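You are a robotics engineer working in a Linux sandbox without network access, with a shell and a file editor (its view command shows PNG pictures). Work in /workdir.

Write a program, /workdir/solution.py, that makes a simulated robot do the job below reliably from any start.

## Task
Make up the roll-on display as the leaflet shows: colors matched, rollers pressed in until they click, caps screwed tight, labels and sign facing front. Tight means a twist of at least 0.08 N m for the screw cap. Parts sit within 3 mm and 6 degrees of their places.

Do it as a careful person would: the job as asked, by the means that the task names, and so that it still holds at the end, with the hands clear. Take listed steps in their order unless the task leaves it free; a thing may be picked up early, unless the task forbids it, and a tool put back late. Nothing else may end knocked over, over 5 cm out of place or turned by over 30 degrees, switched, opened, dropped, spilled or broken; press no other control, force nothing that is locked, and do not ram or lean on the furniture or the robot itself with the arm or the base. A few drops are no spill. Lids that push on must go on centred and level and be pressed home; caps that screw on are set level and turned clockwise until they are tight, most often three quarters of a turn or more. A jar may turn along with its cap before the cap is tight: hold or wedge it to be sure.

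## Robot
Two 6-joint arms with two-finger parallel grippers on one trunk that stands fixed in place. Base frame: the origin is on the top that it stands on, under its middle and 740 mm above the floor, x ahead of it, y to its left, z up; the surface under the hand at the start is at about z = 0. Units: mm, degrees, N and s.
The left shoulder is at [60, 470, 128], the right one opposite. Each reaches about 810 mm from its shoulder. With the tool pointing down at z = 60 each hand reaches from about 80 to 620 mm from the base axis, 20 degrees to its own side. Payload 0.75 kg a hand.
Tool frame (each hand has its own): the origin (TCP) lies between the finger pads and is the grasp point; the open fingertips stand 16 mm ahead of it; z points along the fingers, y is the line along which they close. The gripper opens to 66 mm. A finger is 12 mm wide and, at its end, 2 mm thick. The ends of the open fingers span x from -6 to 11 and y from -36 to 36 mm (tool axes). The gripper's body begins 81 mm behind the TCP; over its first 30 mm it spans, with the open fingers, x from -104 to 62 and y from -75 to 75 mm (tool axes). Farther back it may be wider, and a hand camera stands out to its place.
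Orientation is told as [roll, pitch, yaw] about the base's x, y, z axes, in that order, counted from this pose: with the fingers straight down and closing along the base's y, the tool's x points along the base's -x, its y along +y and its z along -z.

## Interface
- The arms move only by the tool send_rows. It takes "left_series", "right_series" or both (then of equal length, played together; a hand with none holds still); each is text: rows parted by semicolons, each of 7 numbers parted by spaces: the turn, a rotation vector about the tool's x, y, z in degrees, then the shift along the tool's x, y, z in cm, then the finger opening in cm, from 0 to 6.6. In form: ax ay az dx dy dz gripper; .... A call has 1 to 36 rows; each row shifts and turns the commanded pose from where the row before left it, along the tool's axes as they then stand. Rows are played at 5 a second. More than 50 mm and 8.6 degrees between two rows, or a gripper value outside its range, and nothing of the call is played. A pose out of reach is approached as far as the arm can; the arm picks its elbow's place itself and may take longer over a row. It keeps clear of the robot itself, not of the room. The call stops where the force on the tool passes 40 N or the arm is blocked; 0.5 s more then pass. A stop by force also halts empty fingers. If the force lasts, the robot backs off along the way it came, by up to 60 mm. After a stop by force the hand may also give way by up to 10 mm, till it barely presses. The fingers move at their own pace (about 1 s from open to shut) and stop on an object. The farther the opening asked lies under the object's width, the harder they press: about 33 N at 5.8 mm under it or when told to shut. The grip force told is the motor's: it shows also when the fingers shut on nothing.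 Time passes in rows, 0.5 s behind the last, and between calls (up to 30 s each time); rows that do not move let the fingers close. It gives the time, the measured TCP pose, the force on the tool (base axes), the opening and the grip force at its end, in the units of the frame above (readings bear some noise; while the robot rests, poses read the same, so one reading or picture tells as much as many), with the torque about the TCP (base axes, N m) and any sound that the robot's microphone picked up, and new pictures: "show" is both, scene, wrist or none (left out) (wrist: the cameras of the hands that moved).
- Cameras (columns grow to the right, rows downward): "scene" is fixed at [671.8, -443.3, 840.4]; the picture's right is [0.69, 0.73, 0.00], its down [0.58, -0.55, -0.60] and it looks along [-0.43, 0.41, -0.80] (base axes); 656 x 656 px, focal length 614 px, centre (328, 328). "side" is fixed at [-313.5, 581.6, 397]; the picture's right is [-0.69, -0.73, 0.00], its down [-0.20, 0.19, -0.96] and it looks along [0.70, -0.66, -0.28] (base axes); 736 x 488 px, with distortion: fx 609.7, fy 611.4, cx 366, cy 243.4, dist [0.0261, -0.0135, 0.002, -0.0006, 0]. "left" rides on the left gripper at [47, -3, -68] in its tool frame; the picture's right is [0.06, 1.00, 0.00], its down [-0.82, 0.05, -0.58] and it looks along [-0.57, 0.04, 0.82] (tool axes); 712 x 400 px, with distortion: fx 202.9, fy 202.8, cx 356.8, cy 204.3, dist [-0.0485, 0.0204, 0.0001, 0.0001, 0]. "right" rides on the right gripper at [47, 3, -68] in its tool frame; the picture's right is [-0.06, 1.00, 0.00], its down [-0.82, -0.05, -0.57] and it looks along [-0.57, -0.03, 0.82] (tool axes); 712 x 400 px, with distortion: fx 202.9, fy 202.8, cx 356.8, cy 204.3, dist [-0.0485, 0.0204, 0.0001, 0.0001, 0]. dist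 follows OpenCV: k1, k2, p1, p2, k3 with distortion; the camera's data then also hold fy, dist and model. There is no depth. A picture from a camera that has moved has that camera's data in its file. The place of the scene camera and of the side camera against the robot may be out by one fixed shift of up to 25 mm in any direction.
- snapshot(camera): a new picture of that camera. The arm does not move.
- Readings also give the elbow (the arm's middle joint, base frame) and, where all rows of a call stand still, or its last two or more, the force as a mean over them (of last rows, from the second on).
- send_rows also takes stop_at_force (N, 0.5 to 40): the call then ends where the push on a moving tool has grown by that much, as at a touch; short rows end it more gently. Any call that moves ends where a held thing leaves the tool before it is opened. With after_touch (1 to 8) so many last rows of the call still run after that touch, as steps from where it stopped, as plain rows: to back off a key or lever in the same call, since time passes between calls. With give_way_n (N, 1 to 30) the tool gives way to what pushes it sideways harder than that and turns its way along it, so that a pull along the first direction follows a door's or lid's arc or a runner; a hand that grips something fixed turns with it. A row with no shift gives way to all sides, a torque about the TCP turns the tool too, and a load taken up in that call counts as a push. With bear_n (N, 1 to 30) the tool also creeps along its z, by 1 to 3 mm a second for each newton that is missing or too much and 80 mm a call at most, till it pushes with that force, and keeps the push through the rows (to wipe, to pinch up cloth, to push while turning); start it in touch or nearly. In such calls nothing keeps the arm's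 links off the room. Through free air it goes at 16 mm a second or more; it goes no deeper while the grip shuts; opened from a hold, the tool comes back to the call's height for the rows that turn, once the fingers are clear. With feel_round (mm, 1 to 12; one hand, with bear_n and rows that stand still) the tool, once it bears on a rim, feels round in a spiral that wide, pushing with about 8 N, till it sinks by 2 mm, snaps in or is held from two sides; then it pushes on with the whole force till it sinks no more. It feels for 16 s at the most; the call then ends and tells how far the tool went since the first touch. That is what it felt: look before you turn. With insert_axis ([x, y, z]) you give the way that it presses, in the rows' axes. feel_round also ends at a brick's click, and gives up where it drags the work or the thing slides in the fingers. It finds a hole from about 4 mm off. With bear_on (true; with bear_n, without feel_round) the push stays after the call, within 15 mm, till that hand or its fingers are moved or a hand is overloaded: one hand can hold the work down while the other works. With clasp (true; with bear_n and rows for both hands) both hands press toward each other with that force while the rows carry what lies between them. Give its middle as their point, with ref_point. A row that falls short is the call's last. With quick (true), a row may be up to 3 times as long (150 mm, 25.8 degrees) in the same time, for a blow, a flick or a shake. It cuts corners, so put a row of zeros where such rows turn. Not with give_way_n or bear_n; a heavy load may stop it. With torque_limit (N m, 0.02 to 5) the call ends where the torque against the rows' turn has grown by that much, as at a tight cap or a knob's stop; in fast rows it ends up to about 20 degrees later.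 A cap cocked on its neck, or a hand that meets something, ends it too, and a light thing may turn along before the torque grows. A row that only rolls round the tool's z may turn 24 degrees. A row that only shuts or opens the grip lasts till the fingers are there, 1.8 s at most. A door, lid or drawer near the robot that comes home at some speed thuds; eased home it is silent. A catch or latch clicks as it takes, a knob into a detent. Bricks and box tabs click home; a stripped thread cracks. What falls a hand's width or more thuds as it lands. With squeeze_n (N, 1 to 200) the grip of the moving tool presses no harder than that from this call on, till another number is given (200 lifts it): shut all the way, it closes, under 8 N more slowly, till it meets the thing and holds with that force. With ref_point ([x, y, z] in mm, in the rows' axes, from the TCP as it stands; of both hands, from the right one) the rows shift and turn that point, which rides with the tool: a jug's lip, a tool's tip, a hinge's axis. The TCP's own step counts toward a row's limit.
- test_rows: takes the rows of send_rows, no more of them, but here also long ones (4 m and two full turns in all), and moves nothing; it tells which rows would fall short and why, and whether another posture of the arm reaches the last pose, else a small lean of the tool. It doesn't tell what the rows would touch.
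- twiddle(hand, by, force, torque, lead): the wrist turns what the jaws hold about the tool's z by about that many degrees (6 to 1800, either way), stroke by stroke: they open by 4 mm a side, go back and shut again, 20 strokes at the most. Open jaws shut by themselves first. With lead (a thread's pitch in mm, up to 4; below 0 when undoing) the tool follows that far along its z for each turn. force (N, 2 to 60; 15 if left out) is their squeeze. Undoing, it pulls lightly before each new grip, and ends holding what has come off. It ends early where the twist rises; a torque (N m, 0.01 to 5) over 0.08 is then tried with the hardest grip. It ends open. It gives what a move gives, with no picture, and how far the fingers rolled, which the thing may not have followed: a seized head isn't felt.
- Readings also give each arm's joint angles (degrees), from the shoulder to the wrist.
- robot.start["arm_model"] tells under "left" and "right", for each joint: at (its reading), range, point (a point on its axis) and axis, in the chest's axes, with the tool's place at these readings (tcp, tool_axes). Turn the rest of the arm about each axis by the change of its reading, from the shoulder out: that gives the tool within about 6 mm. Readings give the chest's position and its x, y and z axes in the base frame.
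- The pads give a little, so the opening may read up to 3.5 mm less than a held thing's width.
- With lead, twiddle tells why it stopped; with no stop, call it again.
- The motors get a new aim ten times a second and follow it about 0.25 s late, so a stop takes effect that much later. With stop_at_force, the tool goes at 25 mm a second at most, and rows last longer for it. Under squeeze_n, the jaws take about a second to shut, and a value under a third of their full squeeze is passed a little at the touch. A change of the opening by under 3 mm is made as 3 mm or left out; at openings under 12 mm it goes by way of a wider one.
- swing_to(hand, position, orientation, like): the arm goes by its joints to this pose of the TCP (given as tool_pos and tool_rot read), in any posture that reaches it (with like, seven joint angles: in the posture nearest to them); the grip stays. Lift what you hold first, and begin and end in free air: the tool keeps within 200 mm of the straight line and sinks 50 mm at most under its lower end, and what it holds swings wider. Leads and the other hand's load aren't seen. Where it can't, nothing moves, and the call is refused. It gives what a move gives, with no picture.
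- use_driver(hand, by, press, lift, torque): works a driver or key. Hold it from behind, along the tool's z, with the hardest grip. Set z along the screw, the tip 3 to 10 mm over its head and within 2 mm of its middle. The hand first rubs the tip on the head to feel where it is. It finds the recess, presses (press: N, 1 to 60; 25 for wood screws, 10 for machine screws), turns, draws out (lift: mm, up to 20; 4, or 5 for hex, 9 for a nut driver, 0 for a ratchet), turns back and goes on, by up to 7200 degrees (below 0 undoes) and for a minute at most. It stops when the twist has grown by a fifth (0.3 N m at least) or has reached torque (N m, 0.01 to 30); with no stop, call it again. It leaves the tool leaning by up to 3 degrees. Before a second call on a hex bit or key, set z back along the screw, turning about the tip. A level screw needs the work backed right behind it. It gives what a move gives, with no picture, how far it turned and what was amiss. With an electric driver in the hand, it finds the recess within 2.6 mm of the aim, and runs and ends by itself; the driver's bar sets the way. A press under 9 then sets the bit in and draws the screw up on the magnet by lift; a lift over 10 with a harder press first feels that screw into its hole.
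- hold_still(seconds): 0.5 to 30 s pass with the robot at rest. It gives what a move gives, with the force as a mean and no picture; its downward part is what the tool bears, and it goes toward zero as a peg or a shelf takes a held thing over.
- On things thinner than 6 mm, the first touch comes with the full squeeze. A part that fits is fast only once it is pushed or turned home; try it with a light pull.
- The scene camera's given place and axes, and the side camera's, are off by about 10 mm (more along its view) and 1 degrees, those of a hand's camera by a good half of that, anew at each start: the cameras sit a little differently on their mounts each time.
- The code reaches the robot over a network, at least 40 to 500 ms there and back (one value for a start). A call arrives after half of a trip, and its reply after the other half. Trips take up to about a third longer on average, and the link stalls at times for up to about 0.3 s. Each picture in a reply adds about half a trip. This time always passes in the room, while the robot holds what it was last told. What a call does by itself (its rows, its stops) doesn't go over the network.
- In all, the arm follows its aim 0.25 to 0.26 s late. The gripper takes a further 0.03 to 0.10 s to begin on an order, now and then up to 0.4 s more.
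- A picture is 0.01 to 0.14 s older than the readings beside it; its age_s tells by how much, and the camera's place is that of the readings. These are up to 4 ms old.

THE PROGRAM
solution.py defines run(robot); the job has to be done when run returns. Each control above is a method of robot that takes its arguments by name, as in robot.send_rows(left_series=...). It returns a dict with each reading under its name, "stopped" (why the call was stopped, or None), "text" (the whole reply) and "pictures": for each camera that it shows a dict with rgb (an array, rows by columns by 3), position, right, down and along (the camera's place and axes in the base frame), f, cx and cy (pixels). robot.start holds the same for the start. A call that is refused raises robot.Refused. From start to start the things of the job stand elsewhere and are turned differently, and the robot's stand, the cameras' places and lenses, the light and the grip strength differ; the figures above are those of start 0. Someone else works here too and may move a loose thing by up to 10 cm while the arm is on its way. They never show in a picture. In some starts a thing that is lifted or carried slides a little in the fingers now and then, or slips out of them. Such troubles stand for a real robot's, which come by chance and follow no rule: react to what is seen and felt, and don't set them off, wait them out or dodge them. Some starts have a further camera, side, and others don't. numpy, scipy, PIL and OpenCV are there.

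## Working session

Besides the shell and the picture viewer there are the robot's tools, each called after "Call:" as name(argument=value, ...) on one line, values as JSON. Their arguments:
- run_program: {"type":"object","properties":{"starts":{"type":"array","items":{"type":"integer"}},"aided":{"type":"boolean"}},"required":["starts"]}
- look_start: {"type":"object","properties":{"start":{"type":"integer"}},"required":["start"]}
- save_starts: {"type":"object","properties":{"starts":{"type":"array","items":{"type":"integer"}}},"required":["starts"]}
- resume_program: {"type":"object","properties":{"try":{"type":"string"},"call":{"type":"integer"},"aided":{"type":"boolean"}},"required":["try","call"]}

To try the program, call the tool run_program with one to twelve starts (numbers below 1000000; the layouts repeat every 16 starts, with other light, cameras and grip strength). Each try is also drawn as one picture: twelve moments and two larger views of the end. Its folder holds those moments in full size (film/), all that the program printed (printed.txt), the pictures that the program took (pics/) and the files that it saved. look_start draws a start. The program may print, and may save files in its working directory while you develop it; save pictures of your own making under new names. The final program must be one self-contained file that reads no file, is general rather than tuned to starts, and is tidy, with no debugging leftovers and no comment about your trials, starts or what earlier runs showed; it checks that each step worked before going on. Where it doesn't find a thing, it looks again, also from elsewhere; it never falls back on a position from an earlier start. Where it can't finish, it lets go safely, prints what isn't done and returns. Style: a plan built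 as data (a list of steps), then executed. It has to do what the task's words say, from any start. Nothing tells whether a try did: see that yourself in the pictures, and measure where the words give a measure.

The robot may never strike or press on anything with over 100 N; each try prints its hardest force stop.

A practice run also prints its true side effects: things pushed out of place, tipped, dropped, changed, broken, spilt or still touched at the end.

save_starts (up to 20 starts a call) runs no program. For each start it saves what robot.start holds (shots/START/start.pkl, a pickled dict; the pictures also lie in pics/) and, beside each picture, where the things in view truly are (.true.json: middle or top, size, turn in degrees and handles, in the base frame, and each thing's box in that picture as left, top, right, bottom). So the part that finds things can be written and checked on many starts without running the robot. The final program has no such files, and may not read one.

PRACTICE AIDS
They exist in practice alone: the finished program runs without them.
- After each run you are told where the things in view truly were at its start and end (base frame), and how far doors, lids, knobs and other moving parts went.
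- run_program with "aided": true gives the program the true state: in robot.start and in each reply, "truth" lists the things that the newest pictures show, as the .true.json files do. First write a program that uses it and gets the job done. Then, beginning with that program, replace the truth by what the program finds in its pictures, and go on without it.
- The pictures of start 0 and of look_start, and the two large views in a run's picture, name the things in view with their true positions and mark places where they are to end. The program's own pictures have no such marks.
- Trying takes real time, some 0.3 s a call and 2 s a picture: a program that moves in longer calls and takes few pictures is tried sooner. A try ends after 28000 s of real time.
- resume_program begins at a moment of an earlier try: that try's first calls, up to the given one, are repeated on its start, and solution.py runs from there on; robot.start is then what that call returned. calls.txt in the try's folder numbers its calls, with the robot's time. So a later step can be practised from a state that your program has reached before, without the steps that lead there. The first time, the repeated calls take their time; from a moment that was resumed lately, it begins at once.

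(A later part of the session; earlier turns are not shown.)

```bash
cd /workdir && cat src/10_base.py src/20_view.py
```

```text
"""Make up the roll-on display: bottles, roller plugs, caps and sign, in the leaflet's order.

Everything is found with the two hand cameras. The rack and the robot's own fingers serve to
calibrate cameras and joints. The job is a list of steps (make_plan), each with its own check.
Lengths are in mm, angles in radians unless a name or comment says degrees.
"""
import collections
import contextlib
import copy
import itertools

import cv2
import numpy as np
from scipy.spatial.transform import Rotation

DEG = np.pi / 180
X, Y, Z = np.eye(3)


class Trouble(Exception):
    """A step did not go as planned."""


class NoWay(Trouble):
    """No grip, way or viewpoint was found that fits among the things around."""


# ---------------------------------------------------------------------------- geometry

def rot(vector):
    vector = np.array(vector, float)
    return Rotation.from_rotvec(vector.reshape(-1, 3)).as_matrix().reshape(vector.shape + (3,))


def pose(turn=np.eye(3), place=(0, 0, 0)):
    turn, place = np.asarray(turn, float), np.asarray(place, float)
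    T = np.zeros(np.broadcast_shapes(turn.shape[:-2], place.shape[:-1]) + (4, 4))
    T[..., :3, :3], T[..., :3, 3], T[..., 3, 3] = turn, place, 1
    return T


def shift(x=0.0, y=0.0, z=0.0):
    return pose(place=(x, y, z))


def spin(axis, angle):
    return pose(rot(np.multiply.outer(angle, axis)))


def standing(x, y, yaw=0.0, z=0.0):
    return pose(rot(Z * yaw), (x, y, z))


def inv(T):
    return np.linalg.inv(T)


def exp6(v):
    return pose(rot(v[..., :3]), v[..., 3:6])


def log6(T):
    return np.concatenate([Rotation.from_matrix(T[..., :3, :3]).as_rotvec(), T[..., :3, 3]], -1)


def apply(T, points):
    return np.asarray(points, float) @ np.swapaxes(T[..., :3, :3], -1, -2) + (
        T[:3, 3] if T.ndim == 2 else T[..., None, :3, 3])


def norm(v):
    return np.linalg.norm(v, axis=-1)


def unit(v):
    return v / (norm(v)[..., None] + 1e-12)


def dot(a, b):
    return (a * b).sum(-1)


def angle_between(a, b):
    return np.arccos(np.clip(dot(unit(a), unit(b)), -1, 1))


def yaw_of(T):
    return np.arctan2(T[1, 0], T[0, 0])


def wrap(angle):
    return (angle + np.pi) % (2 * np.pi) - np.pi


def level_grid(xs, ys, z):
    return np.stack(np.broadcast_arrays(xs[:, None], ys, z), -1).astype(float)


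def solve(misfit, start, scale, soft=1.0, rounds=6):
    """Robust Gauss-Newton: the best values, their misfit and their information matrix."""
    v, steps = np.array(start, float), np.diag(np.asarray(scale, float) * 1e-3)
    for _ in range(rounds):
        r = misfit(v)
        J, change = np.stack([misfit(v + step) - r for step in steps], 1) * 1e3, np.zeros(len(v))
        for _ in range(6):
            weighted = J / np.sqrt(1 + ((r + J @ change) / soft) ** 2)[:, None]
            change = -np.linalg.solve(weighted.T @ J + 1e-6 * np.eye(len(v)), weighted.T @ r)
        v += change * scale
        if np.abs(change).max() < .02:
            break
    return v, misfit(v), weighted.T @ J / np.outer(scale, scale)


POSE_SCALE = np.array([.01] * 3 + [1.0] * 3)


# ---------------------------------------------------------------------------- kinematics

AXES = np.array([Z, Y, Y, Z, Y, Z])
LINKS = np.array([[0, 0, 0], [0, 0, 0], [59.55, 0, 300], [0, 0, 200], [0, 0, 100], [0, 0, 104.75]])
FLANGE, WRIST, FOREARM = 95.0, 199.75, 300.0
UPPER_ARM, CRANK = np.hypot(59.55, 300), np.arctan2(59.55, 300)
JOINT_LOW = np.array([-150, -90, 21, -165, -92, -171]) * DEG
JOINT_HIGH = np.array([150, 66, 168, 165, 120, 171]) * DEG
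FINGERS_DOWN = np.diag([-1.0, 1.0, -1.0])


def link_frames(shoulder, q):
    """Frames of the six links and of the tool, for one set of joint angles or many."""
    T, frames = pose(place=shoulder), []
    for j in range(6):
        T = T @ pose(rot(q[..., j, None] * AXES[j]), LINKS[j])
        frames.append(T)
    return np.stack(frames + [T @ shift(z=FLANGE)], -3)


def jacobian(frames):
    axes = np.einsum('jab,jb->ja', frames[:6, :3, :3], AXES)
    return np.vstack([axes.T, np.cross(axes, frames[6, :3, 3] - frames[:6, :3, 3]).T])


def joint_angles(shoulder, T, near=None):
    """Elbow-up joint angles for tool poses; NaN where the wrist is out of reach."""
    wrist = T[..., :3, 3] - WRIST * T[..., :3, 2] - shoulder
    waist, out = np.arctan2(wrist[..., 1], wrist[..., 0]), norm(wrist[..., :2])
    cosine = (dot(wrist, wrist) - UPPER_ARM ** 2 - FOREARM ** 2) / (2 * UPPER_ARM * FOREARM)
    bend = np.arccos(np.clip(cosine, -1, 1))
    lean = np.arctan2(out, wrist[..., 2]) - np.arctan2(
        FOREARM * np.sin(bend), UPPER_ARM + FOREARM * np.cos(bend))
    M = (spin(Y, -lean - bend) @ spin(Z, -waist) @ T)[..., :3, :3]
    roll = np.arctan2(M[..., 1, 2], M[..., 0, 2])
    side = np.where(np.cos(roll - (0 if near is None else near[..., 3])) < 0, -1, 1)
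    q = np.stack([waist, lean - CRANK, bend + CRANK,
                  np.arctan2(side * M[..., 1, 2], side * M[..., 0, 2]),
                  side * np.arccos(np.clip(M[..., 2, 2], -1, 1)),
                  np.arctan2(side * M[..., 2, 1], -side * M[..., 2, 0])], -1)
    if near is not None:
        q = near + wrap(q - near)
    return np.where((np.abs(cosine) <= 1)[..., None], q, np.nan)


def tool_pose(place, yaw=0.0, tilt=0.0, roll=0.0):
    """Fingers down, turned by yaw; tilt swings the fingertips away from the camera's side."""
    return pose(rot(Z * yaw) @ rot(-Y * tilt) @ rot(X * roll) @ FINGERS_DOWN, place)


# ---------------------------------------------------------------------------- pictures

COLORS = ('lavender', 'rose', 'orange', 'lemon', 'mint', 'juniper')
DARK, PALE, OTHER, HIDDEN = 6, 7, -1, -2
LINEAR = (255 * (np.arange(256) / 255) ** 2.2).astype(np.float32)
FINGER_OUTLINES = (
    [(8.4, 0, 16.6), (8.4, 2.3, 16.6), (-1.6, 0, 16.6), (19, 24, -36), (-29, 7.5, -60), (0, 24, -58)],
    [(31, 6.5, -45), (31, 22, -45), (32, 7, -56), (32, 24, -56), (-29, 7.5, -60), (19, 24, -36),
     (-29, 9, -85), (28, 24, -80)])


def color_classes(rgb):
    """For each pixel an index into COLORS, or DARK, PALE or OTHER, judged against the wood."""
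    image = cv2.GaussianBlur(np.float32(rgb), (3, 3), .6)
    red, green, blue = cv2.split(image)
    hue, saturation, value = cv2.split(cv2.cvtColor(image, cv2.COLOR_RGB2HSV))
    chroma = saturation * value
    wood = (hue > 22) & (hue < 50) & (value > 110) & (chroma > 35) & (chroma < 115) & (saturation > .27)
    wood_chroma, wood_value = (np.median(chroma[wood]), np.median(value[wood])) if wood.sum() > 3000 else (75, 165)
    warm = chroma > np.minimum(.62 * value + 9, wood_chroma + 32)
    golden = 24 + value / 17 + np.maximum(value - 200, 0) / 10  # the hue that parts orange from lemon
    yellow = np.where(hue > 42, warm | ((green - blue > 72) & (red < green + 12)), chroma > .72 * value + 9)
    return np.select([(hue > 245) & (hue <= 295) & (chroma > 10 + .12 * value),
                      ((hue - 295) % 360 < np.select([value > 100, value > 70], [69, 62], 55)) & (chroma > 15 + value / 11),
                      (hue > 8) & (hue <= golden) & warm & (value > np.where(saturation > .86, 68, 85)),
                      (hue > golden) & (hue < 72) & yellow & (value > 60),
                      (hue > 85) & (hue < 170) & (chroma > 10 + .1 * value),
                      (hue > 200) & (hue <= 245) & (chroma > 12 + .2 * value),
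                      value < .45 * wood_value,
                      saturation < .6 * wood_chroma / wood_value], range(8), OTHER).astype(np.int8)


class View:
    """A hand camera's picture, with the joint readings and the finger opening at its time."""

    def __init__(self, arm, picture):
        self.arm, self.q, self.opening = arm, arm.q.copy(), arm.opening
        self.rgb = np.ascontiguousarray(picture['rgb'], np.uint8)
        self.size = np.array(self.rgb.shape[1::-1])
        self.focal = np.array([picture['f'], picture.get('fy', picture['f'])])
        self.centre = np.array([picture['cx'], picture['cy']]) - .5
        self.distortion = np.array(picture.get('dist', np.zeros(5)), float)
        self.linear, self.raw_classes = LINEAR[self.rgb], color_classes(self.rgb)
        self.update()

    def update(self):
        self.tool = self.arm.fk(self.q)
        self.camera = self.tool @ self.arm.mount
        self.eye = self.camera[:3, 3]
        self.classes = np.where(self.finger_mask(), HIDDEN, self.raw_classes).astype(np.int16)

    def hide(self, corners, color=None):
        """Count everything, or one color, as unseen within the outline of some points."""
        if ((corners - self.eye) @ self.camera[:3, 2]).min() > 15:
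            mask = np.zeros(self.classes.shape, np.uint8)
            cv2.fillConvexPoly(mask, cv2.convexHull(np.int32(np.clip(self.project(corners), -3000, 3000))), 1)
            self.classes[(mask > 0) & ((self.classes == color) | (color is None))] = HIDDEN

    def shaded(self, point, color):
        """A copy in which all that is dark against the surroundings of a point counts as a color."""
        other, value = copy.copy(self), self.rgb.max(-1)
        around = self.project(point) + level_grid(*[np.arange(-60, 61, 4)] * 2, 0).reshape(-1, 3)[:, :2]
        bright = np.percentile(self.sample(value, around), 88)
        other.classes = np.where((value < .55 * bright) & (self.classes != HIDDEN), color, self.classes)
        return other

    def distort(self, m):
        k1, k2, p1, p2, k3 = self.distortion
        x, y = m[..., 0], m[..., 1]
        r2 = np.minimum(x * x + y * y, 9)
        gain = 1 + r2 * (k1 + r2 * (k2 + r2 * k3))
        return np.stack([x * gain + 2 * p1 * x * y + p2 * (r2 + 2 * x * x),
                         y * gain + p1 * (r2 + 2 * y * y) + 2 * p2 * x * y], -1)

    def project(self, points, camera=None):
        camera = self.camera if camera is None else camera
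        local = (points - camera[:3, 3]) @ camera[:3, :3]
        slope = np.clip(local[..., :2] / np.maximum(local[..., 2:], 1e-3), -20, 20)
        return self.distort(slope) * self.focal + self.centre

    def rays(self, pixels):
        seen = (np.asarray(pixels, float) - self.centre) / self.focal
        m = seen.copy()
        for _ in range(15):
            m += .6 * (seen - self.distort(m))
        return np.concatenate([m, np.ones_like(m[..., :1])], -1) @ self.camera[:3, :3].T

    def on_plane(self, pixels, height):
        rays = self.rays(pixels)
        return self.eye + rays * ((height - self.eye[2]) / np.minimum(rays[..., 2:], -1e-3))

    def finger_mask(self):
        mask = np.zeros(self.rgb.shape[:2], np.uint8)
        for outline, side in itertools.product(FINGER_OUTLINES, (1, -1)):
            points = (np.array(outline) + Y * self.opening / 2) * [1, side, 1]
            pairs = np.linspace(points[:, None], points[None], 6).reshape(-1, 3)
            pixels = np.clip(self.project(pairs, self.arm.mount), -3000, 3000)
            cv2.fillConvexPoly(mask, cv2.convexHull(np.int32(np.round(pixels))), 1)
        return cv2.dilate(mask, np.ones((5, 5), np.uint8))

    def inside(self, pixels, margin=4):
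        return ((pixels > margin) & (pixels < self.size - 1 - margin)).all(-1)

    def sample(self, image, pixels, method=cv2.INTER_LINEAR):
        grid = np.float32(pixels).reshape(len(pixels), -1, 2)
        values = cv2.remap(image, grid, None, method, borderMode=cv2.BORDER_REPLICATE)
        return values.reshape(pixels.shape[:-1] + image.shape[2:])

    def colors_at(self, pixels):
        return self.sample(self.rgb, pixels).astype(float)

    def classes_at(self, pixels):
        return np.where(self.inside(pixels, 1), self.sample(self.classes, pixels, cv2.INTER_NEAREST), HIDDEN)

    def classes_of(self, points):
        ahead = (points - self.eye) @ self.camera[:3, 2] > 20
        return np.where(ahead, self.classes_at(self.project(points)), HIDDEN)

    def normals(self, points, along, outward, camera=None):
        """Pixels of edge points, their outward normals, and how wide a mm outward shows."""
        pixels = self.project(points, camera)
        normals = unit(self.project(points + along, camera) - pixels)[:, ::-1] * [-1, 1]
        width = dot(self.project(points + outward, camera) - pixels, normals)
        return pixels, normals * np.where(width < 0, -1, 1)[:, None], np.abs(width)

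    def find_edges(self, pixels, normals, reach, sign=None):
        """Strongest step along each normal, in linear light.

        sign +1 asks for brighter outside and -1 for darker; without it, for the inner color's end.
        """
        steps = np.arange(-reach - 1, reach + 1.01, .5)
        profile = self.sample(self.linear, pixels[:, None] + normals[:, None] * steps[:, None],
                              cv2.INTER_CUBIC)
        change, steps = profile[:, 4:] - profile[:, :-4], steps[2:-2]
        if sign is None:
            inner, outer = profile[:, 1], profile[:, -1]
            share = dot(inner, outer) / (dot(outer, outer) + .06 * dot(inner, inner) + 1e-6)
            strength = np.maximum(-dot(change, unit(inner - outer * share[:, None])[:, None]), 0)
        else:
            strength = norm(change) * (change.sum(-1) * np.reshape(sign, (-1, 1)) >= 0)
        best = np.clip((strength * (1 - .3 * (steps / reach) ** 2)).argmax(1), 1, len(steps) - 2)
        a, b, c = (strength[np.arange(len(pixels)), best + k] for k in (-1, 0, 1))
        offset = steps[best] + .5 * np.clip(.5 * (a - c) / np.minimum(a - 2 * b + c, -1e-6), -1, 1)
        return pixels + normals * offset[:, None], b * ((b >= a) & (b >= c))


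def edge_points(edges):
    """Points along straight edges (start, end, count, more fields): places, directions, fields."""
    rows = [(np.add(a, np.subtract(b, a) * (.1 + .8 * (k + .5) / n)), unit(np.subtract(b, a)), *rest)
            for a, b, n, *rest in edges for k in range(n)]
    return [np.array(column) for column in zip(*rows)]


# ---------------------------------------------------------------------------- calibration

# The rack's frame: on the table under the middle of the row of pockets, x to the rear.
RACK_TOP, RACK_FRONT, RACK_BACK, RACK_HALF = 30.0, -36.3, 58.0, 176.0
POCKET_Y = (2.5 - np.arange(6)) * 58.0
PATCH_X, SLOT_X, STRIP_X = -27.0, 44.3, -126.0
POCKET_FLOOR, POCKET_HALF, STRIP_TOP = 8.0, 16.0, 12.0
FLOORS = (0.0, POCKET_FLOOR, STRIP_TOP, RACK_TOP)
HOLE, NAME, BODY = 10, 11, 12


def rack_edges():
    """Color patches, pockets, slot, name labels and body: edge, outward, kind, side it faces."""
    edges = []

    def rectangle(middle, a, b, counts, kind, facing=None):
        for (u, v), n in zip(((a, b), (b, a)), counts):
            for s in (1, -1):
                edges.append((middle + s * u - v, middle + s * u + v, n, s * unit(u), kind,
                              -s * unit(u) if facing is None else facing))

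    for i, y in enumerate(POCKET_Y):
        rectangle(np.array([PATCH_X, y, RACK_TOP]), 7 * X, 22 * Y, (8, 4), i, Z)
        rectangle(np.array([0, y, RACK_TOP]), 17.1 * X, 17.1 * Y, (4, 4), HOLE)
        rectangle(np.array([RACK_FRONT, y, 15.75]), 7.95 * Z, 24 * Y, (4, 2), NAME, -X)
    rectangle(np.array([SLOT_X, 0, RACK_TOP]), 4.4 * X, 57.1 * Y, (10, 2), HOLE)
    for z, side in ((RACK_TOP, -1), (0, 1)):
        for x, out in ((RACK_BACK, X), (RACK_FRONT, -X)):
            edges.append(((x, -RACK_HALF, z), (x, RACK_HALF, z), 30, out, BODY, side * out))
        for s, (a, b, n) in itertools.product((1, -1), ((RACK_FRONT, -20, 3), (20, RACK_BACK, 6))):
            edges.append(((a, s * RACK_HALF, z), (b, s * RACK_HALF, z), n, s * Y, BODY, side * s * Y))
    return edge_points(edges)


RACK_EDGES = rack_edges()


def finger_edges(opening):
    """The straight outline edges of both fingers, in the tool's frame."""
    lines = (((8.42, 2.28, 16), (15.58, 17.40, -19), 14, (1, .3, 1)),
             ((-2.2, 0.02, 15), (-24.8, 6.41, -48), 14, (0, -1, 0)),
             ((8, -.1, 16.64), (-1.3, -.1, 16.64), 5, (0, -1, 1)))
    return edge_points([(np.add(a, Y * opening / 2) * m, np.add(b, Y * opening / 2) * m, n, out * m)
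                        for m in np.array([[1, 1, 1], [1, -1, 1]]) for a, b, n, out in lines])


def measure_fingers(view, reach):
    points, along, outward = finger_edges(view.opening)
    pixels, normals, _ = view.normals(points, along, outward, view.arm.mount)
    found, strength = view.find_edges(pixels, normals, reach, 1)
    inner, outer = view.colors_at(found - 2.5 * normals), view.colors_at(found + 2.5 * normals)
    good = (inner.max(1) < 85) & (np.ptp(inner, axis=1) < 25) & (outer.max(1) > 115) & (strength > 12)
    return points[good], found[good], normals[good]


def measure_rack(view, camera, reach):
    points, along, outward, kind, facing = RACK_EDGES
    pixels, normals, width = view.normals(points, along, outward, camera)
    to_eye = camera[:3, 3] - points
    found, strength = view.find_edges(pixels, normals, reach, np.where((kind < 6) | (kind == NAME), -1, 1))
    inner, outer = view.colors_at(found - 2.5 * normals), view.colors_at(found + 2.5 * normals)

    def brown(c):
        return (c[:, 0] > c[:, 2] * 1.15 + 3) & (c[:, 0] > c[:, 1] * 1.12) & (c[:, 0] < 170)

    good = np.select(
        [kind == HOLE, kind == NAME, kind == BODY],
        [brown(outer) & (outer[:, 0] > 45) & (inner[:, 0] < .7 * outer[:, 0]),
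         brown(outer) & (inner[:, 2] > np.maximum(60, .6 * inner[:, 0])) & (width > .5),
         brown(inner) & (outer[:, 0] > 1.3 * inner[:, 0]) & (outer[:, 0] > 1.2 * outer[:, 2])
         & (outer[:, 0] < 1.4 * outer[:, 1])],
        brown(outer) & (view.classes_at(found - 2.5 * normals) == kind))
    good &= (view.inside(pixels, 6) & (view.classes_at(found) != HIDDEN) & (dot(to_eye, facing) > 0) & (-to_eye @ camera[:3, 2] > 30)
             & (width > .35) & (strength > 3))
    return points[good], found[good], normals[good]


def spot_rack(view):
    """Rough rack pose and camera pose in the rack's frame, from the row of color patches."""
    patches = []
    for i in range(6):
        count, labels, stats, _ = cv2.connectedComponentsWithStats(np.uint8(view.classes == i))
        for k in np.flatnonzero(stats[1:, 4] >= 25) + 1:
            points = view.on_plane(np.argwhere(labels == k)[:, ::-1], RACK_TOP)
            middle, sides, _ = cv2.minAreaRect(np.float32(points[:, :2]))
            if 34 < max(sides) < 56 and 8 < min(sides) < 22:
                patches.append((i, np.array(middle)))
    row = []
    for (i, a), (j, b) in itertools.combinations(patches, 2):
        step = (a - b) / max(j - i, 1)
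        if j > i and abs(norm(step) / 58 - 1) < .2:
            row = max(row, [(k, c) for k, c in patches if norm(c - a + (k - i) * step) < 9], key=len)
    if len(row) < 3:
        return None
    model = np.array([[PATCH_X, POCKET_Y[k], RACK_TOP] for k, _ in row])
    seen = np.array([[*c, RACK_TOP] for _, c in row])
    rack = spin(Z, np.arctan2(seen[-1, 0] - seen[0, 0], seen[0, 1] - seen[-1, 1]))
    rack[:3, 3] = seen.mean(0) - apply(rack, model.mean(0))
    camera, pixels = inv(rack) @ view.camera, view.project(seen)
    change = solve(lambda v: np.r_[(view.project(model, camera @ exp6(v)) - pixels).ravel(),
                                   v[:3] / .04, v[3:] / 10], np.zeros(6), POSE_SCALE, 3)[0]
    return rack, camera @ exp6(change)


def camera_from_rack(view, camera, reaches):
    """Camera pose in the rack's frame from the rack's edges, with the root of its weight."""
    for reach in reaches:
        points, found, normals = measure_rack(view, camera, reach)
        if len(points) < 40:
            return None
        change, errors, information = solve(
            lambda v: np.r_[dot(view.project(points, camera @ exp6(v)) - found, normals),
                            v[:3] / .05, v[3:] / 10], np.zeros(6), POSE_SCALE, .3, 2)
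        camera = camera @ exp6(change)
    if len(points) < 100 or np.median(np.abs(errors)) > .35:
        return None
    spread = np.linalg.inv(information) * .3 ** 2 + np.diag([.05 * DEG] * 3 + [.15] * 3) ** 2
    return camera, np.linalg.cholesky(np.linalg.inv(spread)).T


def fit_mount(arm, views):
    """First guess of the camera's place on the hand, from the fingers alone."""
    for reach in (24, 14, 8, 4):
        seen = [(view, *measure_fingers(view, reach)) for view in views]
        change = solve(
            lambda v: np.concatenate([dot(view.project(p, arm.nominal_mount @ exp6(v)) - found, n)
                                      for view, p, found, n in seen] + [v[:3] / .005, v[3:] / 4]),
            log6(inv(arm.nominal_mount) @ arm.mount), POSE_SCALE, 1, 2)[0]
        arm.mount = arm.nominal_mount @ exp6(change)


def calibrate(arms, rack, sightings, finger_views):
    """Fit the rack's pose, and each arm's camera mount and joint offsets, to what was seen."""
    fingers = [(view, *measure_fingers(view, 3)) for view in finger_views]
    spread = np.array([.02] * 3 + [6] * 3 + [.03] * 6)

    def misfit(v):
        rack, out = standing(*v[:3]), []
        for arm, p in zip(arms, v[3:].reshape(-1, 12)):
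            mount = arm.nominal_mount @ exp6(p[:6])
            own = [s for s in sightings if s[0].arm is arm]
            if own:
                q, cameras, weights = map(np.array, zip(*[(s[0].q, *s[1:]) for s in own]))
                errors = log6(inv(rack @ cameras) @ link_frames(arm.shoulder, q + p[6:])[:, 6] @ mount)
                out.append((weights @ errors[..., None]).ravel())
            out += [dot(view.project(points, mount) - found, normals) / .4
                    for view, points, found, normals in fingers if view.arm is arm]
            out.append(p / spread)
        return np.concatenate(out)

    start = np.concatenate([[*rack[:2, 3], yaw_of(rack)]]
                           + [np.r_[log6(inv(a.nominal_mount) @ a.mount), a.offsets] for a in arms])
    best = solve(misfit, start, np.r_[1, 1, .01, np.tile(np.r_[POSE_SCALE, [.01] * 6], len(arms))], rounds=12)[0]
    for arm, p in zip(arms, best[3:].reshape(-1, 12)):
        arm.mount, arm.offsets = arm.nominal_mount @ exp6(p[:6]), p[6:]
    return standing(*best[:3])
```

```bash
cd /workdir && cat src/30_parts.py src/35_fixtures.py
```

```text
# ---------------------------------------------------------------------------- shapes of the parts
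# A part's frame lies in the middle of its foot, z up as it stands in the display, its front to -x.

class Turned:
    """A round part whose colored body is a stack of cylinders (radius, bottom, top)."""

    def __init__(self, stack, height, ball=None):
        self.stack, self.height, self.ball = np.array(stack, float), height, ball
        self.radius = self.stack[:, 0].max()
        self.colored_middle = self.stack[-1, 2] / 2

    @staticmethod
    def ring(count):
        angles = np.arange(count) * 2 * np.pi / count
        return np.stack([np.cos(angles), np.sin(angles), 0 * angles], 1)

    def faces(self, eye):
        return [np.vstack([self.ring(12) * r + Z * z for z in (low, high)]) for r, low, high in self.stack]

    def covers(self, eye):
        """What is not colored and lies in front of the colored body."""
        if not self.ball or eye[2] < self.height - self.ball:
            return []
        return [np.vstack([self.ring(10) * self.ball * np.cos(a) + Z * (self.height - self.ball * (1 - np.sin(a)))
                           for a in (.2, .7, 1.2)])]

    def hits(self, eye, points):
        rays, hit = points - eye, False
        a, b = dot(rays[:, :2], rays[:, :2]) + 1e-9, rays[:, :2] @ eye[:2]
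        for r, *heights in self.stack:
            square = b * b - a * (eye[:2] @ eye[:2] - r * r)
            root = np.sqrt(np.abs(square))
            ends = np.sort((np.array(heights)[:, None] - eye[2]) / (rays[:, 2] + 1e-9), 0)
            hit = hit | ((square > 0) & (np.maximum((-b - root) / a, ends[0]) < np.minimum((-b + root) / a, ends[1])))
        return hit

    def outline(self, eye):
        """Points of the colored outline as seen from the eye, with its direction and outward."""
        ring, rows = self.ring(40), []
        for r, low, high in self.stack:
            for z, end in ((low, -1), (high, 1)):
                rows.append((ring * r + Z * z, np.cross(Z, ring), ring * r + Z * end * (high - low) / 2))
            if norm(eye[:2]) > 1.1 * r and high - low > 3:
                heights = np.arange(low + 1.5, high - 1, 1.3)[:, None] * Z
                for side in (1, -1):
                    out = rot(Z * (np.arctan2(eye[1], eye[0]) + side * np.arccos(r / norm(eye[:2])))) @ X
                    rows.append((heights + out * r, 0 * heights + Z, 0 * heights + out))
        points, along, away = (np.vstack(column) for column in zip(*rows))
        outward = unit(np.cross(along, points - eye))
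        outward *= np.sign(dot(outward, away))[:, None]
        seen = ~self.hits(eye, points + .12 * outward)
        if self.ball:
            rays, middle = unit(points - eye), Z * (self.height - self.ball) - eye
            seen &= (norm(np.cross(rays, middle)) > self.ball + .7) | (rays @ middle > norm(points - eye))
        return points[seen], along[seen], outward[seen]


class Bottle:
    """A square bottle with a colored label on each side."""
    height, radius, colored_middle, logo = 76.0, 15.0, 39.0, 46.5
    sides = spin(Z, np.arange(4) * np.pi / 2)
    label = np.array([(-15.1, y, z) for y, z in ((-12.8, 22.2), (12.8, 22.2), (12.8, 55.9), (-12.8, 55.9))])
    edges = edge_points(list(zip(label, np.roll(label, -1, 0), (10, 12, 10, 12), (-Z, Y, Z, -Y))))

    def facing(self, eye, least):
        return [side for side in self.sides if unit(apply(inv(side), eye) - self.label.mean(0))[0] < -least]

    def faces(self, eye):
        return [apply(side, self.label) for side in self.facing(eye, .1)]

    def covers(self, eye):
        return []

    def outline(self, eye):
        points, along, outward = self.edges
        rows = [(apply(s, points), apply(s, along), apply(s, outward)) for s in self.facing(eye, .17)]
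        return [np.vstack(column) for column in zip(*rows, [np.zeros((0, 3))] * 3)]


SHAPES = {'bottle': Bottle(),
          'plug': Turned(((7.45, .45, 9), (9.4, 9, 10.5), (8.72, 10.5, 20.75)), 27, ball=7),
          'cap': Turned(((13.5, .15, 33.95),), 34)}
OUTLINES = dict(SHAPES, head=Turned(SHAPES['plug'].stack[1:], 27, ball=7))  # what shows of a plug in a neck
NECK = Turned(((10, 64, 76),), 76)
PLUGGED_NECK = Turned(((10, 64, 76), (9.4, 76, 77.5), (8.72, 77.5, 87.75)), 94, ball=7)
SEATS = {'plug': 67.0, 'cap': 64.0}  # heights on the bottle when they are home


def resting(kind, x, y, heading, lying, floor=0.0):
    """Pose of a part that stands, or lies with its top toward the heading, centred over (x, y)."""
    shape = SHAPES[kind]
    if not lying:
        return standing(x, y, heading, floor)
    dip = 4 * DEG if kind == 'plug' else 0
    return (standing(x, y, heading, floor + shape.radius - 4 * np.sin(dip)) @ spin(Y, np.pi / 2 + dip)
            @ shift(z=-shape.height / 2))


def middle_of(kind, T):
    return apply(T, Z * OUTLINES[kind].height / 2)


def turned_round(kind, T):
    """The pose of a lying part with the ends of its colored body swapped."""
    middle = pose(place=apply(T, Z * SHAPES[kind].colored_middle))
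    return middle @ spin(Z, np.pi) @ inv(middle) @ T


def is_lying(T):
    return abs(T[2, 2]) < .6


def overlap(view, kind, color, T):
    """How well a pose matches the color in a view (0 to 1), and the pixels that say so."""
    local = apply(inv(T), view.eye)
    if (T[:3, 3] - view.eye) @ view.camera[:3, 2] < 25:
        return 0, 0
    faces = [view.project(apply(T, face)) for face in OUTLINES[kind].faces(local)]
    if not faces:
        return 0, 0
    pixels = np.vstack(faces)
    margin = 2 + .15 * np.ptp(pixels, axis=0).min()
    (x0, y0), (x1, y1) = np.int32(np.clip([pixels.min(0) - margin, pixels.max(0) + margin + 1], 0, view.size))
    if x1 <= x0 or y1 <= y0:
        return 0, 0
    classes = view.classes[y0:y1, x0:x1]
    drawn = np.zeros(classes.shape, np.uint8)
    covers = [view.project(apply(T, cover)) for cover in OUTLINES[kind].covers(local)]
    for k, face in enumerate(faces + covers):
        corners = face.mean(0) + (face - face.mean(0)) * (1 - .45 / max(norm(face - face.mean(0)).mean(), 1))
        cv2.fillConvexPoly(drawn, cv2.convexHull(np.int32((corners - (x0, y0)) * 16)), int(k < len(faces)), shift=4)
    drawn, seen = (drawn > 0) & (classes != HIDDEN), classes == color
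    return (drawn & seen).sum() / max((drawn | seen).sum(), 1), drawn.sum()


def agreement(views, kind, color, T):
    """Overlap in the better views; a part may be hidden behind another one in the rest."""
    scores = np.array([overlap(view, kind, color, T) for view in views], float).reshape(-1, 2)
    scores = scores[scores[:, 1] >= 25]
    if not len(scores):
        return 0.0
    weights = np.sqrt(scores[:, 1]) * (.15 + scores[:, 0])
    return weights @ scores[:, 0] / (weights.sum() + 1.5)


EDGE_BIAS = .18  # pixels by which a colored outline shows too far in


def measure_outline(view, kind, color, T, reach):
    """Where the part's colored outline is found in a view, within reach mm of the pose."""
    points, along, outward = OUTLINES[kind].outline(apply(inv(T), view.eye))
    if len(points):
        camera = inv(T) @ view.camera
        pixels, normals, width = view.normals(points, along, outward, camera)
        span = int(np.clip(reach * np.median(width), 2, 30)) + 3
        steps = np.arange(-span, span + 1.0)
        own = view.classes_at(pixels[:, None] + normals[:, None] * steps[:, None]) == color
        sums = np.cumsum(np.pad(own, ((0, 0), (1, 0))), 1)
        drop = 2 * sums[:, 3:-3] - sums[:, :-6] - sums[:, 6:]
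        offsets = steps[3:-2] - .5
        best = (drop - .9 * np.abs(offsets) / span).argmax(1)
        found, strength = view.find_edges(pixels + normals * offsets[best][:, None], normals, 2.5)
        good = ((drop[np.arange(len(best)), best] >= 2) & (strength > 2) & view.inside(found)
                & (view.classes_at(found + 2 * normals) != HIDDEN)
                & np.any([view.classes_at(found - depth * normals) == color for depth in (2, 3)], 0))
        return points[good], (found + EDGE_BIAS * normals)[good], normals[good]
    return points, np.zeros((0, 2)), np.zeros((0, 2))


# How far a pose may be off: turns about x, y, z, then shifts along them.
ON_TABLE = np.array([.4 * DEG, .4 * DEG, 25 * DEG, 15, 15, .4])
CLOSE_UP = np.array([.2 * DEG, .2 * DEG, 25 * DEG, 15, 15, .8])
IN_HAND = np.array([.4 * DEG, .8 * DEG, .4 * DEG, 2, .3, .35])  # z along the line of sight
SLIPPED = np.array([.8 * DEG, 6 * DEG, .8 * DEG, 6, .3, 6])
IN_RACK = np.array([.1 * DEG, .1 * DEG, .5 * DEG, 2.5, 2.5, 1])


def fit_pose(views, measure, T, frame, spread, reaches=(5, 2.5, 1.2, 1)):
    """Move a pose about a frame, within a spread, till its edges lie on those that are measured.

    All edges may show a little too far out or in. Gives the pose and the number of edge points
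    that agree with it.
    """
    def moved(v):
        return frame @ exp6(v) @ inv(frame) @ T

    change, count, spread = np.zeros(7), 0, np.r_[spread, .25]
    for reach in reaches:
        seen = [(view, *measure(view, moved(change), reach)) for view in views]
        if sum(len(s[1]) for s in seen) < 8:
            return T, 0

        def misfit(v):
            now = moved(v)
            return np.concatenate([(dot(view.project(apply(now, points)) - found, normals) + v[6]) / .6
                                   for view, points, found, normals in seen] + [np.repeat(v / spread / 3, 9)])

        change, errors, _ = solve(misfit, change, np.r_[POSE_SCALE, 1], 1, 2)
        count = (np.abs(errors[:-63]) < 2).sum()
    return moved(change), count


def fit_part(views, kind, color, T, spread=ON_TABLE, frame=None, reaches=(5, 2.5, 1.2, 1)):
    if frame is None:
        frame = pose(place=middle_of(kind, T))
        spread = spread * [1, 1, 1 if kind == 'bottle' or is_lying(T) else .004, 1, 1, 1]
    return fit_pose(views, lambda view, now, reach: measure_outline(view, kind, color, now, reach),
                    T, frame, spread, reaches)


def best_views(views, kind, color, T, count):
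    scores = [np.prod(np.power(overlap(view, kind, color, T), (1, .5))) for view in views]
    return [views[i] for i in np.argsort(scores)[::-1][:count] if scores[i] > 0]


def color_blobs(view, color):
    mask = cv2.morphologyEx(np.uint8(view.classes == color), cv2.MORPH_CLOSE, np.ones((3, 3), np.uint8))
    _, _, stats, middles = cv2.connectedComponentsWithStats(mask)
    return [(middle, area) for middle, area in zip(middles[1:], stats[1:, 4]) if area >= 20]


def open_views(views, kind, T, ground):
    """The views in which the ground doesn't hide a part."""
    point = apply(T, Z * (SHAPES[kind].colored_middle + 8 * (not is_lying(T))))
    eyes = np.array([view.eye for view in views])
    rays = point + unit(eyes - point)[:, None] * np.arange(3, 60, 3.0)[:, None]
    return [view for view, free in zip(views, (ground(rays) < rays[..., 2]).all(1)) if free]


def guess_poses(views, kind, color, ground, allowed):
    """Rough poses at rest (score, pose, lying, floor) for the blobs of a color, the best first."""
    shape, guesses = SHAPES[kind], []
    for view in views:
        for (pixel, area), lying, floor in itertools.product(color_blobs(view, color), (False, True), FLOORS):
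            place = view.on_plane(pixel, floor + (shape.radius if lying else shape.colored_middle))
            if kind == 'bottle':
                place += unit((place - view.eye) * [1, 1, 0]) * (-8 if lying else 12)
            if norm(place - view.eye) < 560 and ground(place) == floor and allowed(place):
                T = resting(kind, *place[:2], np.arctan2(*(place - view.eye)[1::-1]), lying, floor)
                score, pixels = overlap(view, kind, color, T)
                if score > .15 and .3 < area / pixels < 2.5:
                    guesses.append((np.sqrt(area) * score, T, lying, floor))
    rough = []
    for _, T, lying, floor in sorted(guesses, key=lambda g: -g[0]):
        if not any(lying == way and norm(T[:3, 3] - other[:3, 3]) < 9 for _, other, way, _ in rough):
            rough.append((agreement(open_views(views, kind, T, ground), kind, color, T), T, lying, floor))
    return sorted(rough, key=lambda g: -g[0])


def search_part(views, kind, color, ground, allowed, spread=ON_TABLE):
    """Poses at rest that match the views, as (score, pose), the best first.

    ground(points) is the height of what a part would rest on; allowed(place) limits the search.
    """
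    found, tried = [], []
    for rough, T, lying, floor in guess_poses(views, kind, color, ground, allowed):
        place = middle_of(kind, T)
        if len(tried) > 7 or rough < .12:
            break
        if sum(way == lying and norm(place - other) < 25 for other, way in tried) > 1:
            continue
        tried.append((place, lying))
        shown = open_views(views, kind, T, ground)
        near = best_views(shown, kind, color, T, 4)
        headings = np.arange(0, 360 if lying else 90 if kind == 'bottle' else 1, 22.5) * DEG
        options = sorted((resting(kind, *place[:2], heading, lying, floor) for heading in headings),
                         key=lambda option: -agreement(near, kind, color, option))
        for option in options[:3 if lying else 1]:
            option = fit_part(near, kind, color, option, spread)[0]
            if abs(middle_of(kind, option)[2] - place[2]) < 7:
                found.append((agreement(shown, kind, color, option) + .12 * (floor == POCKET_FLOOR), option))
    return sorted(found, key=lambda f: -f[0])


def logo_shares(aligned, color):
    """For each side of a bottle, how much of the logo's spot is not colored; NaN if unseen.

    aligned holds views, each with the bottle's pose as it shows it.
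    """
    spot = np.array([(-15.1, y, Bottle.logo + z) for y in range(-4, 5) for z in range(-4, 5)], float)
    rim = np.array([(-15.1, y, z) for y in (-10.5, -9, 9, 10.5) for z in np.arange(43, 54, 1.5)])
    sums, weights = np.zeros(4), np.zeros(4)
    for (view, T), k in itertools.product(aligned, range(4)):
        side = T @ Bottle.sides[k]
        eye = apply(inv(side), view.eye) - spot.mean(0)
        inner, outer = view.classes_of(apply(side, spot)), view.classes_of(apply(side, rim))
        size = -eye[0] / dot(eye, eye) * 13 * view.focal[0]
        if -unit(eye)[0] > .25 and size > 3.5 and (outer == color).mean() > .7 and (inner != HIDDEN).all():
            sums[k] += size ** 2 * (inner != color).mean()
            weights[k] += size ** 2
    return sums / np.where(weights > 0, weights, np.nan)


def foot_evidence(view, kind, color, T):
    """How much a view speaks for a lying part's foot being at the foot of a pose."""
    eye = apply(inv(T), view.eye)
    size = min(view.focal[0] / norm(eye), 1.6) ** 2
    if kind == 'plug':  # a thin stem here, and a shiny ball at the other end
        T = fit_part([view], kind, color, T, CLOSE_UP)[0]
        ball = apply(T, np.vstack([Turned.ring(8) * r + Z * z for r in (1, 3) for z in (22.5, 24.5)]))
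        return size * (overlap(view, kind, color, T)[0] / .15 + (view.classes_of(ball) == PALE).mean())
    if kind == 'bottle':  # broad glass here, darker and redder than the table beside the neck
        corners = apply(T, np.vstack([apply(side, [(-15, y, z) for y in (-12.5, 12.5) for z in (3, 5, 7, 9)])
                                      for side in Bottle.sides]))
        corners = corners[corners[:, 2] > T[2, 3] + 14]
        if abs(unit(eye - Z * Bottle.colored_middle)[2]) > .4 or (view.classes_of(corners) == HIDDEN).any():
            return np.nan
        red, green, blue = np.median(view.colors_at(view.project(corners)), 0) + 5
        return 3.5 * (red - green) / (abs(red - blue) + 8) - np.log(green)
    disc = apply(T, np.vstack([Turned.ring(16) * r for r in (3, 6, 9)]))  # a cap is open, and so darker, here
    rim = apply(T, Turned.ring(24) * 12.4)
    if unit(eye)[2] > -.35 or (view.classes_of(rim) == color).mean() < .6 or (view.classes_of(disc) == HIDDEN).any():
        return 0.0
    inner, outer = (view.colors_at(view.project(points)).max(1) for points in (disc, rim))
    return size * np.clip((.8 - np.percentile(inner, 35) / np.median(outer)) / .15, -1, 1)


def end_evidence(aligned, kind, color):
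    """Above 1 where a lying part clearly lies as its pose says, below -1 where it lies the other way."""
    return np.nansum([foot_evidence(view, kind, color, T) - foot_evidence(view, kind, color, turned_round(kind, T))
                      for view, T in aligned])


# ---------------------------------------------------------------------------- sign, holder and leaflet

SIGN_BOX = np.array([(-3, -55, 0), (3, 55, 140.0)])
HOLDER_BOX = np.array([(-24, -60, 0), (24, 60, 24.0)])
SIGN_LOGO, LOGO_RADIUS, SIGN_FOOT = np.array([-3, 0, 123.0]), 12.5, 6.0
SIGN_AT_REST = np.array([.5 * DEG, 2 * DEG, 4 * DEG, 6, 6, 1.5])
LEAFLET_LEAN, LEAFLET_HALF, LEAFLET_LENGTH = 25 * DEG, 210.0, 300.0


def class_share(views, points, wanted, farthest=520):
    """For each point, the share of the views that show it in a class."""
    classes = np.array([np.where(norm(points - view.eye) < farthest, view.classes_of(points), HIDDEN)
                        for view in views])
    return (classes == wanted).sum(0) / ((classes != HIDDEN).sum(0) + .5)


def box_outline(box, eye, spacing=4.0):
    """Points of a box's outline as seen from the eye, with its direction and outward."""
    edges, axes = [], np.eye(3)
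    for a, (i, j) in itertools.product(range(3), itertools.product((0, 1), repeat=2)):
        b, c = (a + 1) % 3, (a + 2) % 3
        shown = [(eye[k] - box[side, k]) * (2 * side - 1) > 0 for k, side in ((b, i), (c, j))]
        if shown[0] != shown[1]:
            start, end = (axes[a] * box[k, a] + axes[b] * box[i, b] + axes[c] * box[j, c] for k in (0, 1))
            outward = unit(np.cross(axes[a], start - eye))
            edges.append((start, end, int(norm(end - start) / spacing) + 1,
                          outward * np.sign(outward @ (start - box.mean(0)))))
    return edge_points(edges)


def measure_steps(view, T, edges, reach, dark=True):
    """Edges found within reach mm: of a dark thing on lighter ground, or of a light plate."""
    points, along, outward = edges
    if not len(points):
        return points, np.zeros((0, 2)), np.zeros((0, 2))
    pixels, normals, width = view.normals(points, along, outward, inv(T) @ view.camera)
    found, strength = view.find_edges(pixels, normals, np.clip(reach * np.median(width), 2, 25), int(dark))
    inner, outer = found - 2.5 * normals, found + 2.5 * normals
    good = (view.colors_at(inner).max(1) < .55 * view.colors_at(outer).max(1) if dark
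            else view.classes_at(inner) == OTHER)
    good &= (view.classes_at(outer) != HIDDEN) & (view.classes_of(apply(T, points)) != HIDDEN) & (strength > 9)
    return points[good], found[good], normals[good]


def measure_silhouette(view, shape, T, reach):
    return measure_steps(view, T, shape.outline(apply(inv(T), view.eye)), reach)


def joined(*measures):
    return [np.vstack(column) for column in zip(*measures)]


def measure_holder(view, T, reach):
    eye = apply(inv(T), view.eye)
    near_half = HOLDER_BOX.copy()
    near_half[int(eye[0] < 0), 0] = 4 * np.sign(eye[0])
    return measure_steps(view, T, box_outline(near_half, eye), reach)


def measure_sign(view, T, reach):
    eye = apply(inv(T), view.eye)
    seen = [measure_steps(view, T, box_outline(SIGN_BOX, eye), min(reach, 4), False)]
    if unit(eye - SIGN_LOGO)[0] < -.3:
        ring = Turned.ring(40)[:, [2, 0, 1]]
        seen.append(measure_steps(view, T, (SIGN_LOGO + LOGO_RADIUS * ring, np.cross(X, ring), ring), reach))
    return joined(*seen)


def logo_contrast(views, T):
    """Near 1 where the views show the sign's dark logo on its light front."""
    ring = Turned.ring(20)[:, [2, 0, 1]]
    facing = [view for view in views if unit(apply(inv(T), view.eye) - SIGN_LOGO)[0] < -.3]
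    scores = [0.0]
    for view in facing:
        inner, outer = (view.classes_of(apply(T, SIGN_LOGO + r * ring)) for r in (10, 15))
        scores.append((inner == DARK).mean() + (outer == OTHER).mean() - 1)
    return max(scores)


def fit_sign(views, T, spread, frame):
    return fit_pose(views, measure_sign, T, frame, spread, (8, 4, 2, 1.2))[0]


def search_sign(views, T):
    """The sign's pose near T if the views show its front there, else None."""
    starts = [T @ shift(x, y) for x in (0, -10, 10) for y in (0, -8, 8)]
    options = [fit_sign(views, start, SIGN_AT_REST, start) for start in sorted(starts, key=lambda s: -logo_contrast(views, s))[:3]]
    seen = max(options, key=lambda option: sum(len(measure_sign(view, option, 1)[0]) for view in views))
    return seen if logo_contrast(views, seen) > .6 else None


def find_holder(views, free):
    """Pose of the sign's holder, its front toward the views; None if it isn't seen.

    free(points) tells where it may stand.
    """
    cell, xs, ys = 4.0, np.arange(0, 680, 4.0), np.arange(-620, 620, 4.0)
    grid = level_grid(xs, ys, HOLDER_BOX[1, 2])
    dark = np.float32(class_share(views, grid, DARK))
    offsets, options = level_grid(*[np.arange(-22, 23) * cell] * 2, 0), []
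    for yaw in np.arange(-90, 90, 6) * DEG:
        across, along = np.abs(offsets @ rot(Z * yaw)).transpose(2, 0, 1)[:2]
        inner = (across < 10) & (along < 58)
        outer = (across < 50) & (along < 84) & ((across > 36) | (along > 68))
        match = cv2.filter2D(dark, -1, np.float32(inner / inner.sum() - outer / outer.sum())) * free(grid)
        options.append((match.max(), standing(*grid.reshape(-1, 3)[match.argmax(), :2], yaw)))
    match, T = max(options, key=lambda option: option[0])
    near = sorted((view for view in views if view.classes_of(T[None, :3, 3] + 24 * Z)[0] == DARK),
                  key=lambda view: norm(view.eye - T[:3, 3]))[:5]
    if match < .4 or not near:
        return None
    behind = np.mean([apply(inv(T), view.eye)[0] for view in near]) > 0
    T = T @ spin(Z, np.pi * behind) @ shift(x=14)
    return fit_pose(near, measure_holder, T, T, ON_TABLE * [1, 1, 1, 1, 1, 4], (10, 5, 2, 1.5))[0]


def find_leaflet(views, rack):
    """Frame in the middle of the leaflet's lower edge; None if it isn't seen."""
    xs, ys = np.arange(RACK_BACK + 6, 330, 2.0), np.arange(-460, 460, 4.0)
    pale = np.float32(class_share(views, apply(rack, level_grid(xs, ys, 0)), PALE))
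    behind = cv2.blur(pale, (int(2 * LEAFLET_HALF / 4), 9), anchor=(-1, 0), borderType=cv2.BORDER_CONSTANT)
    step = behind[9:] - behind[:-9]
    i, j = np.unravel_index(step.argmax(), step.shape)
    return rack @ shift(xs[i + 9], ys[j]) if step.max() > .25 else None
```

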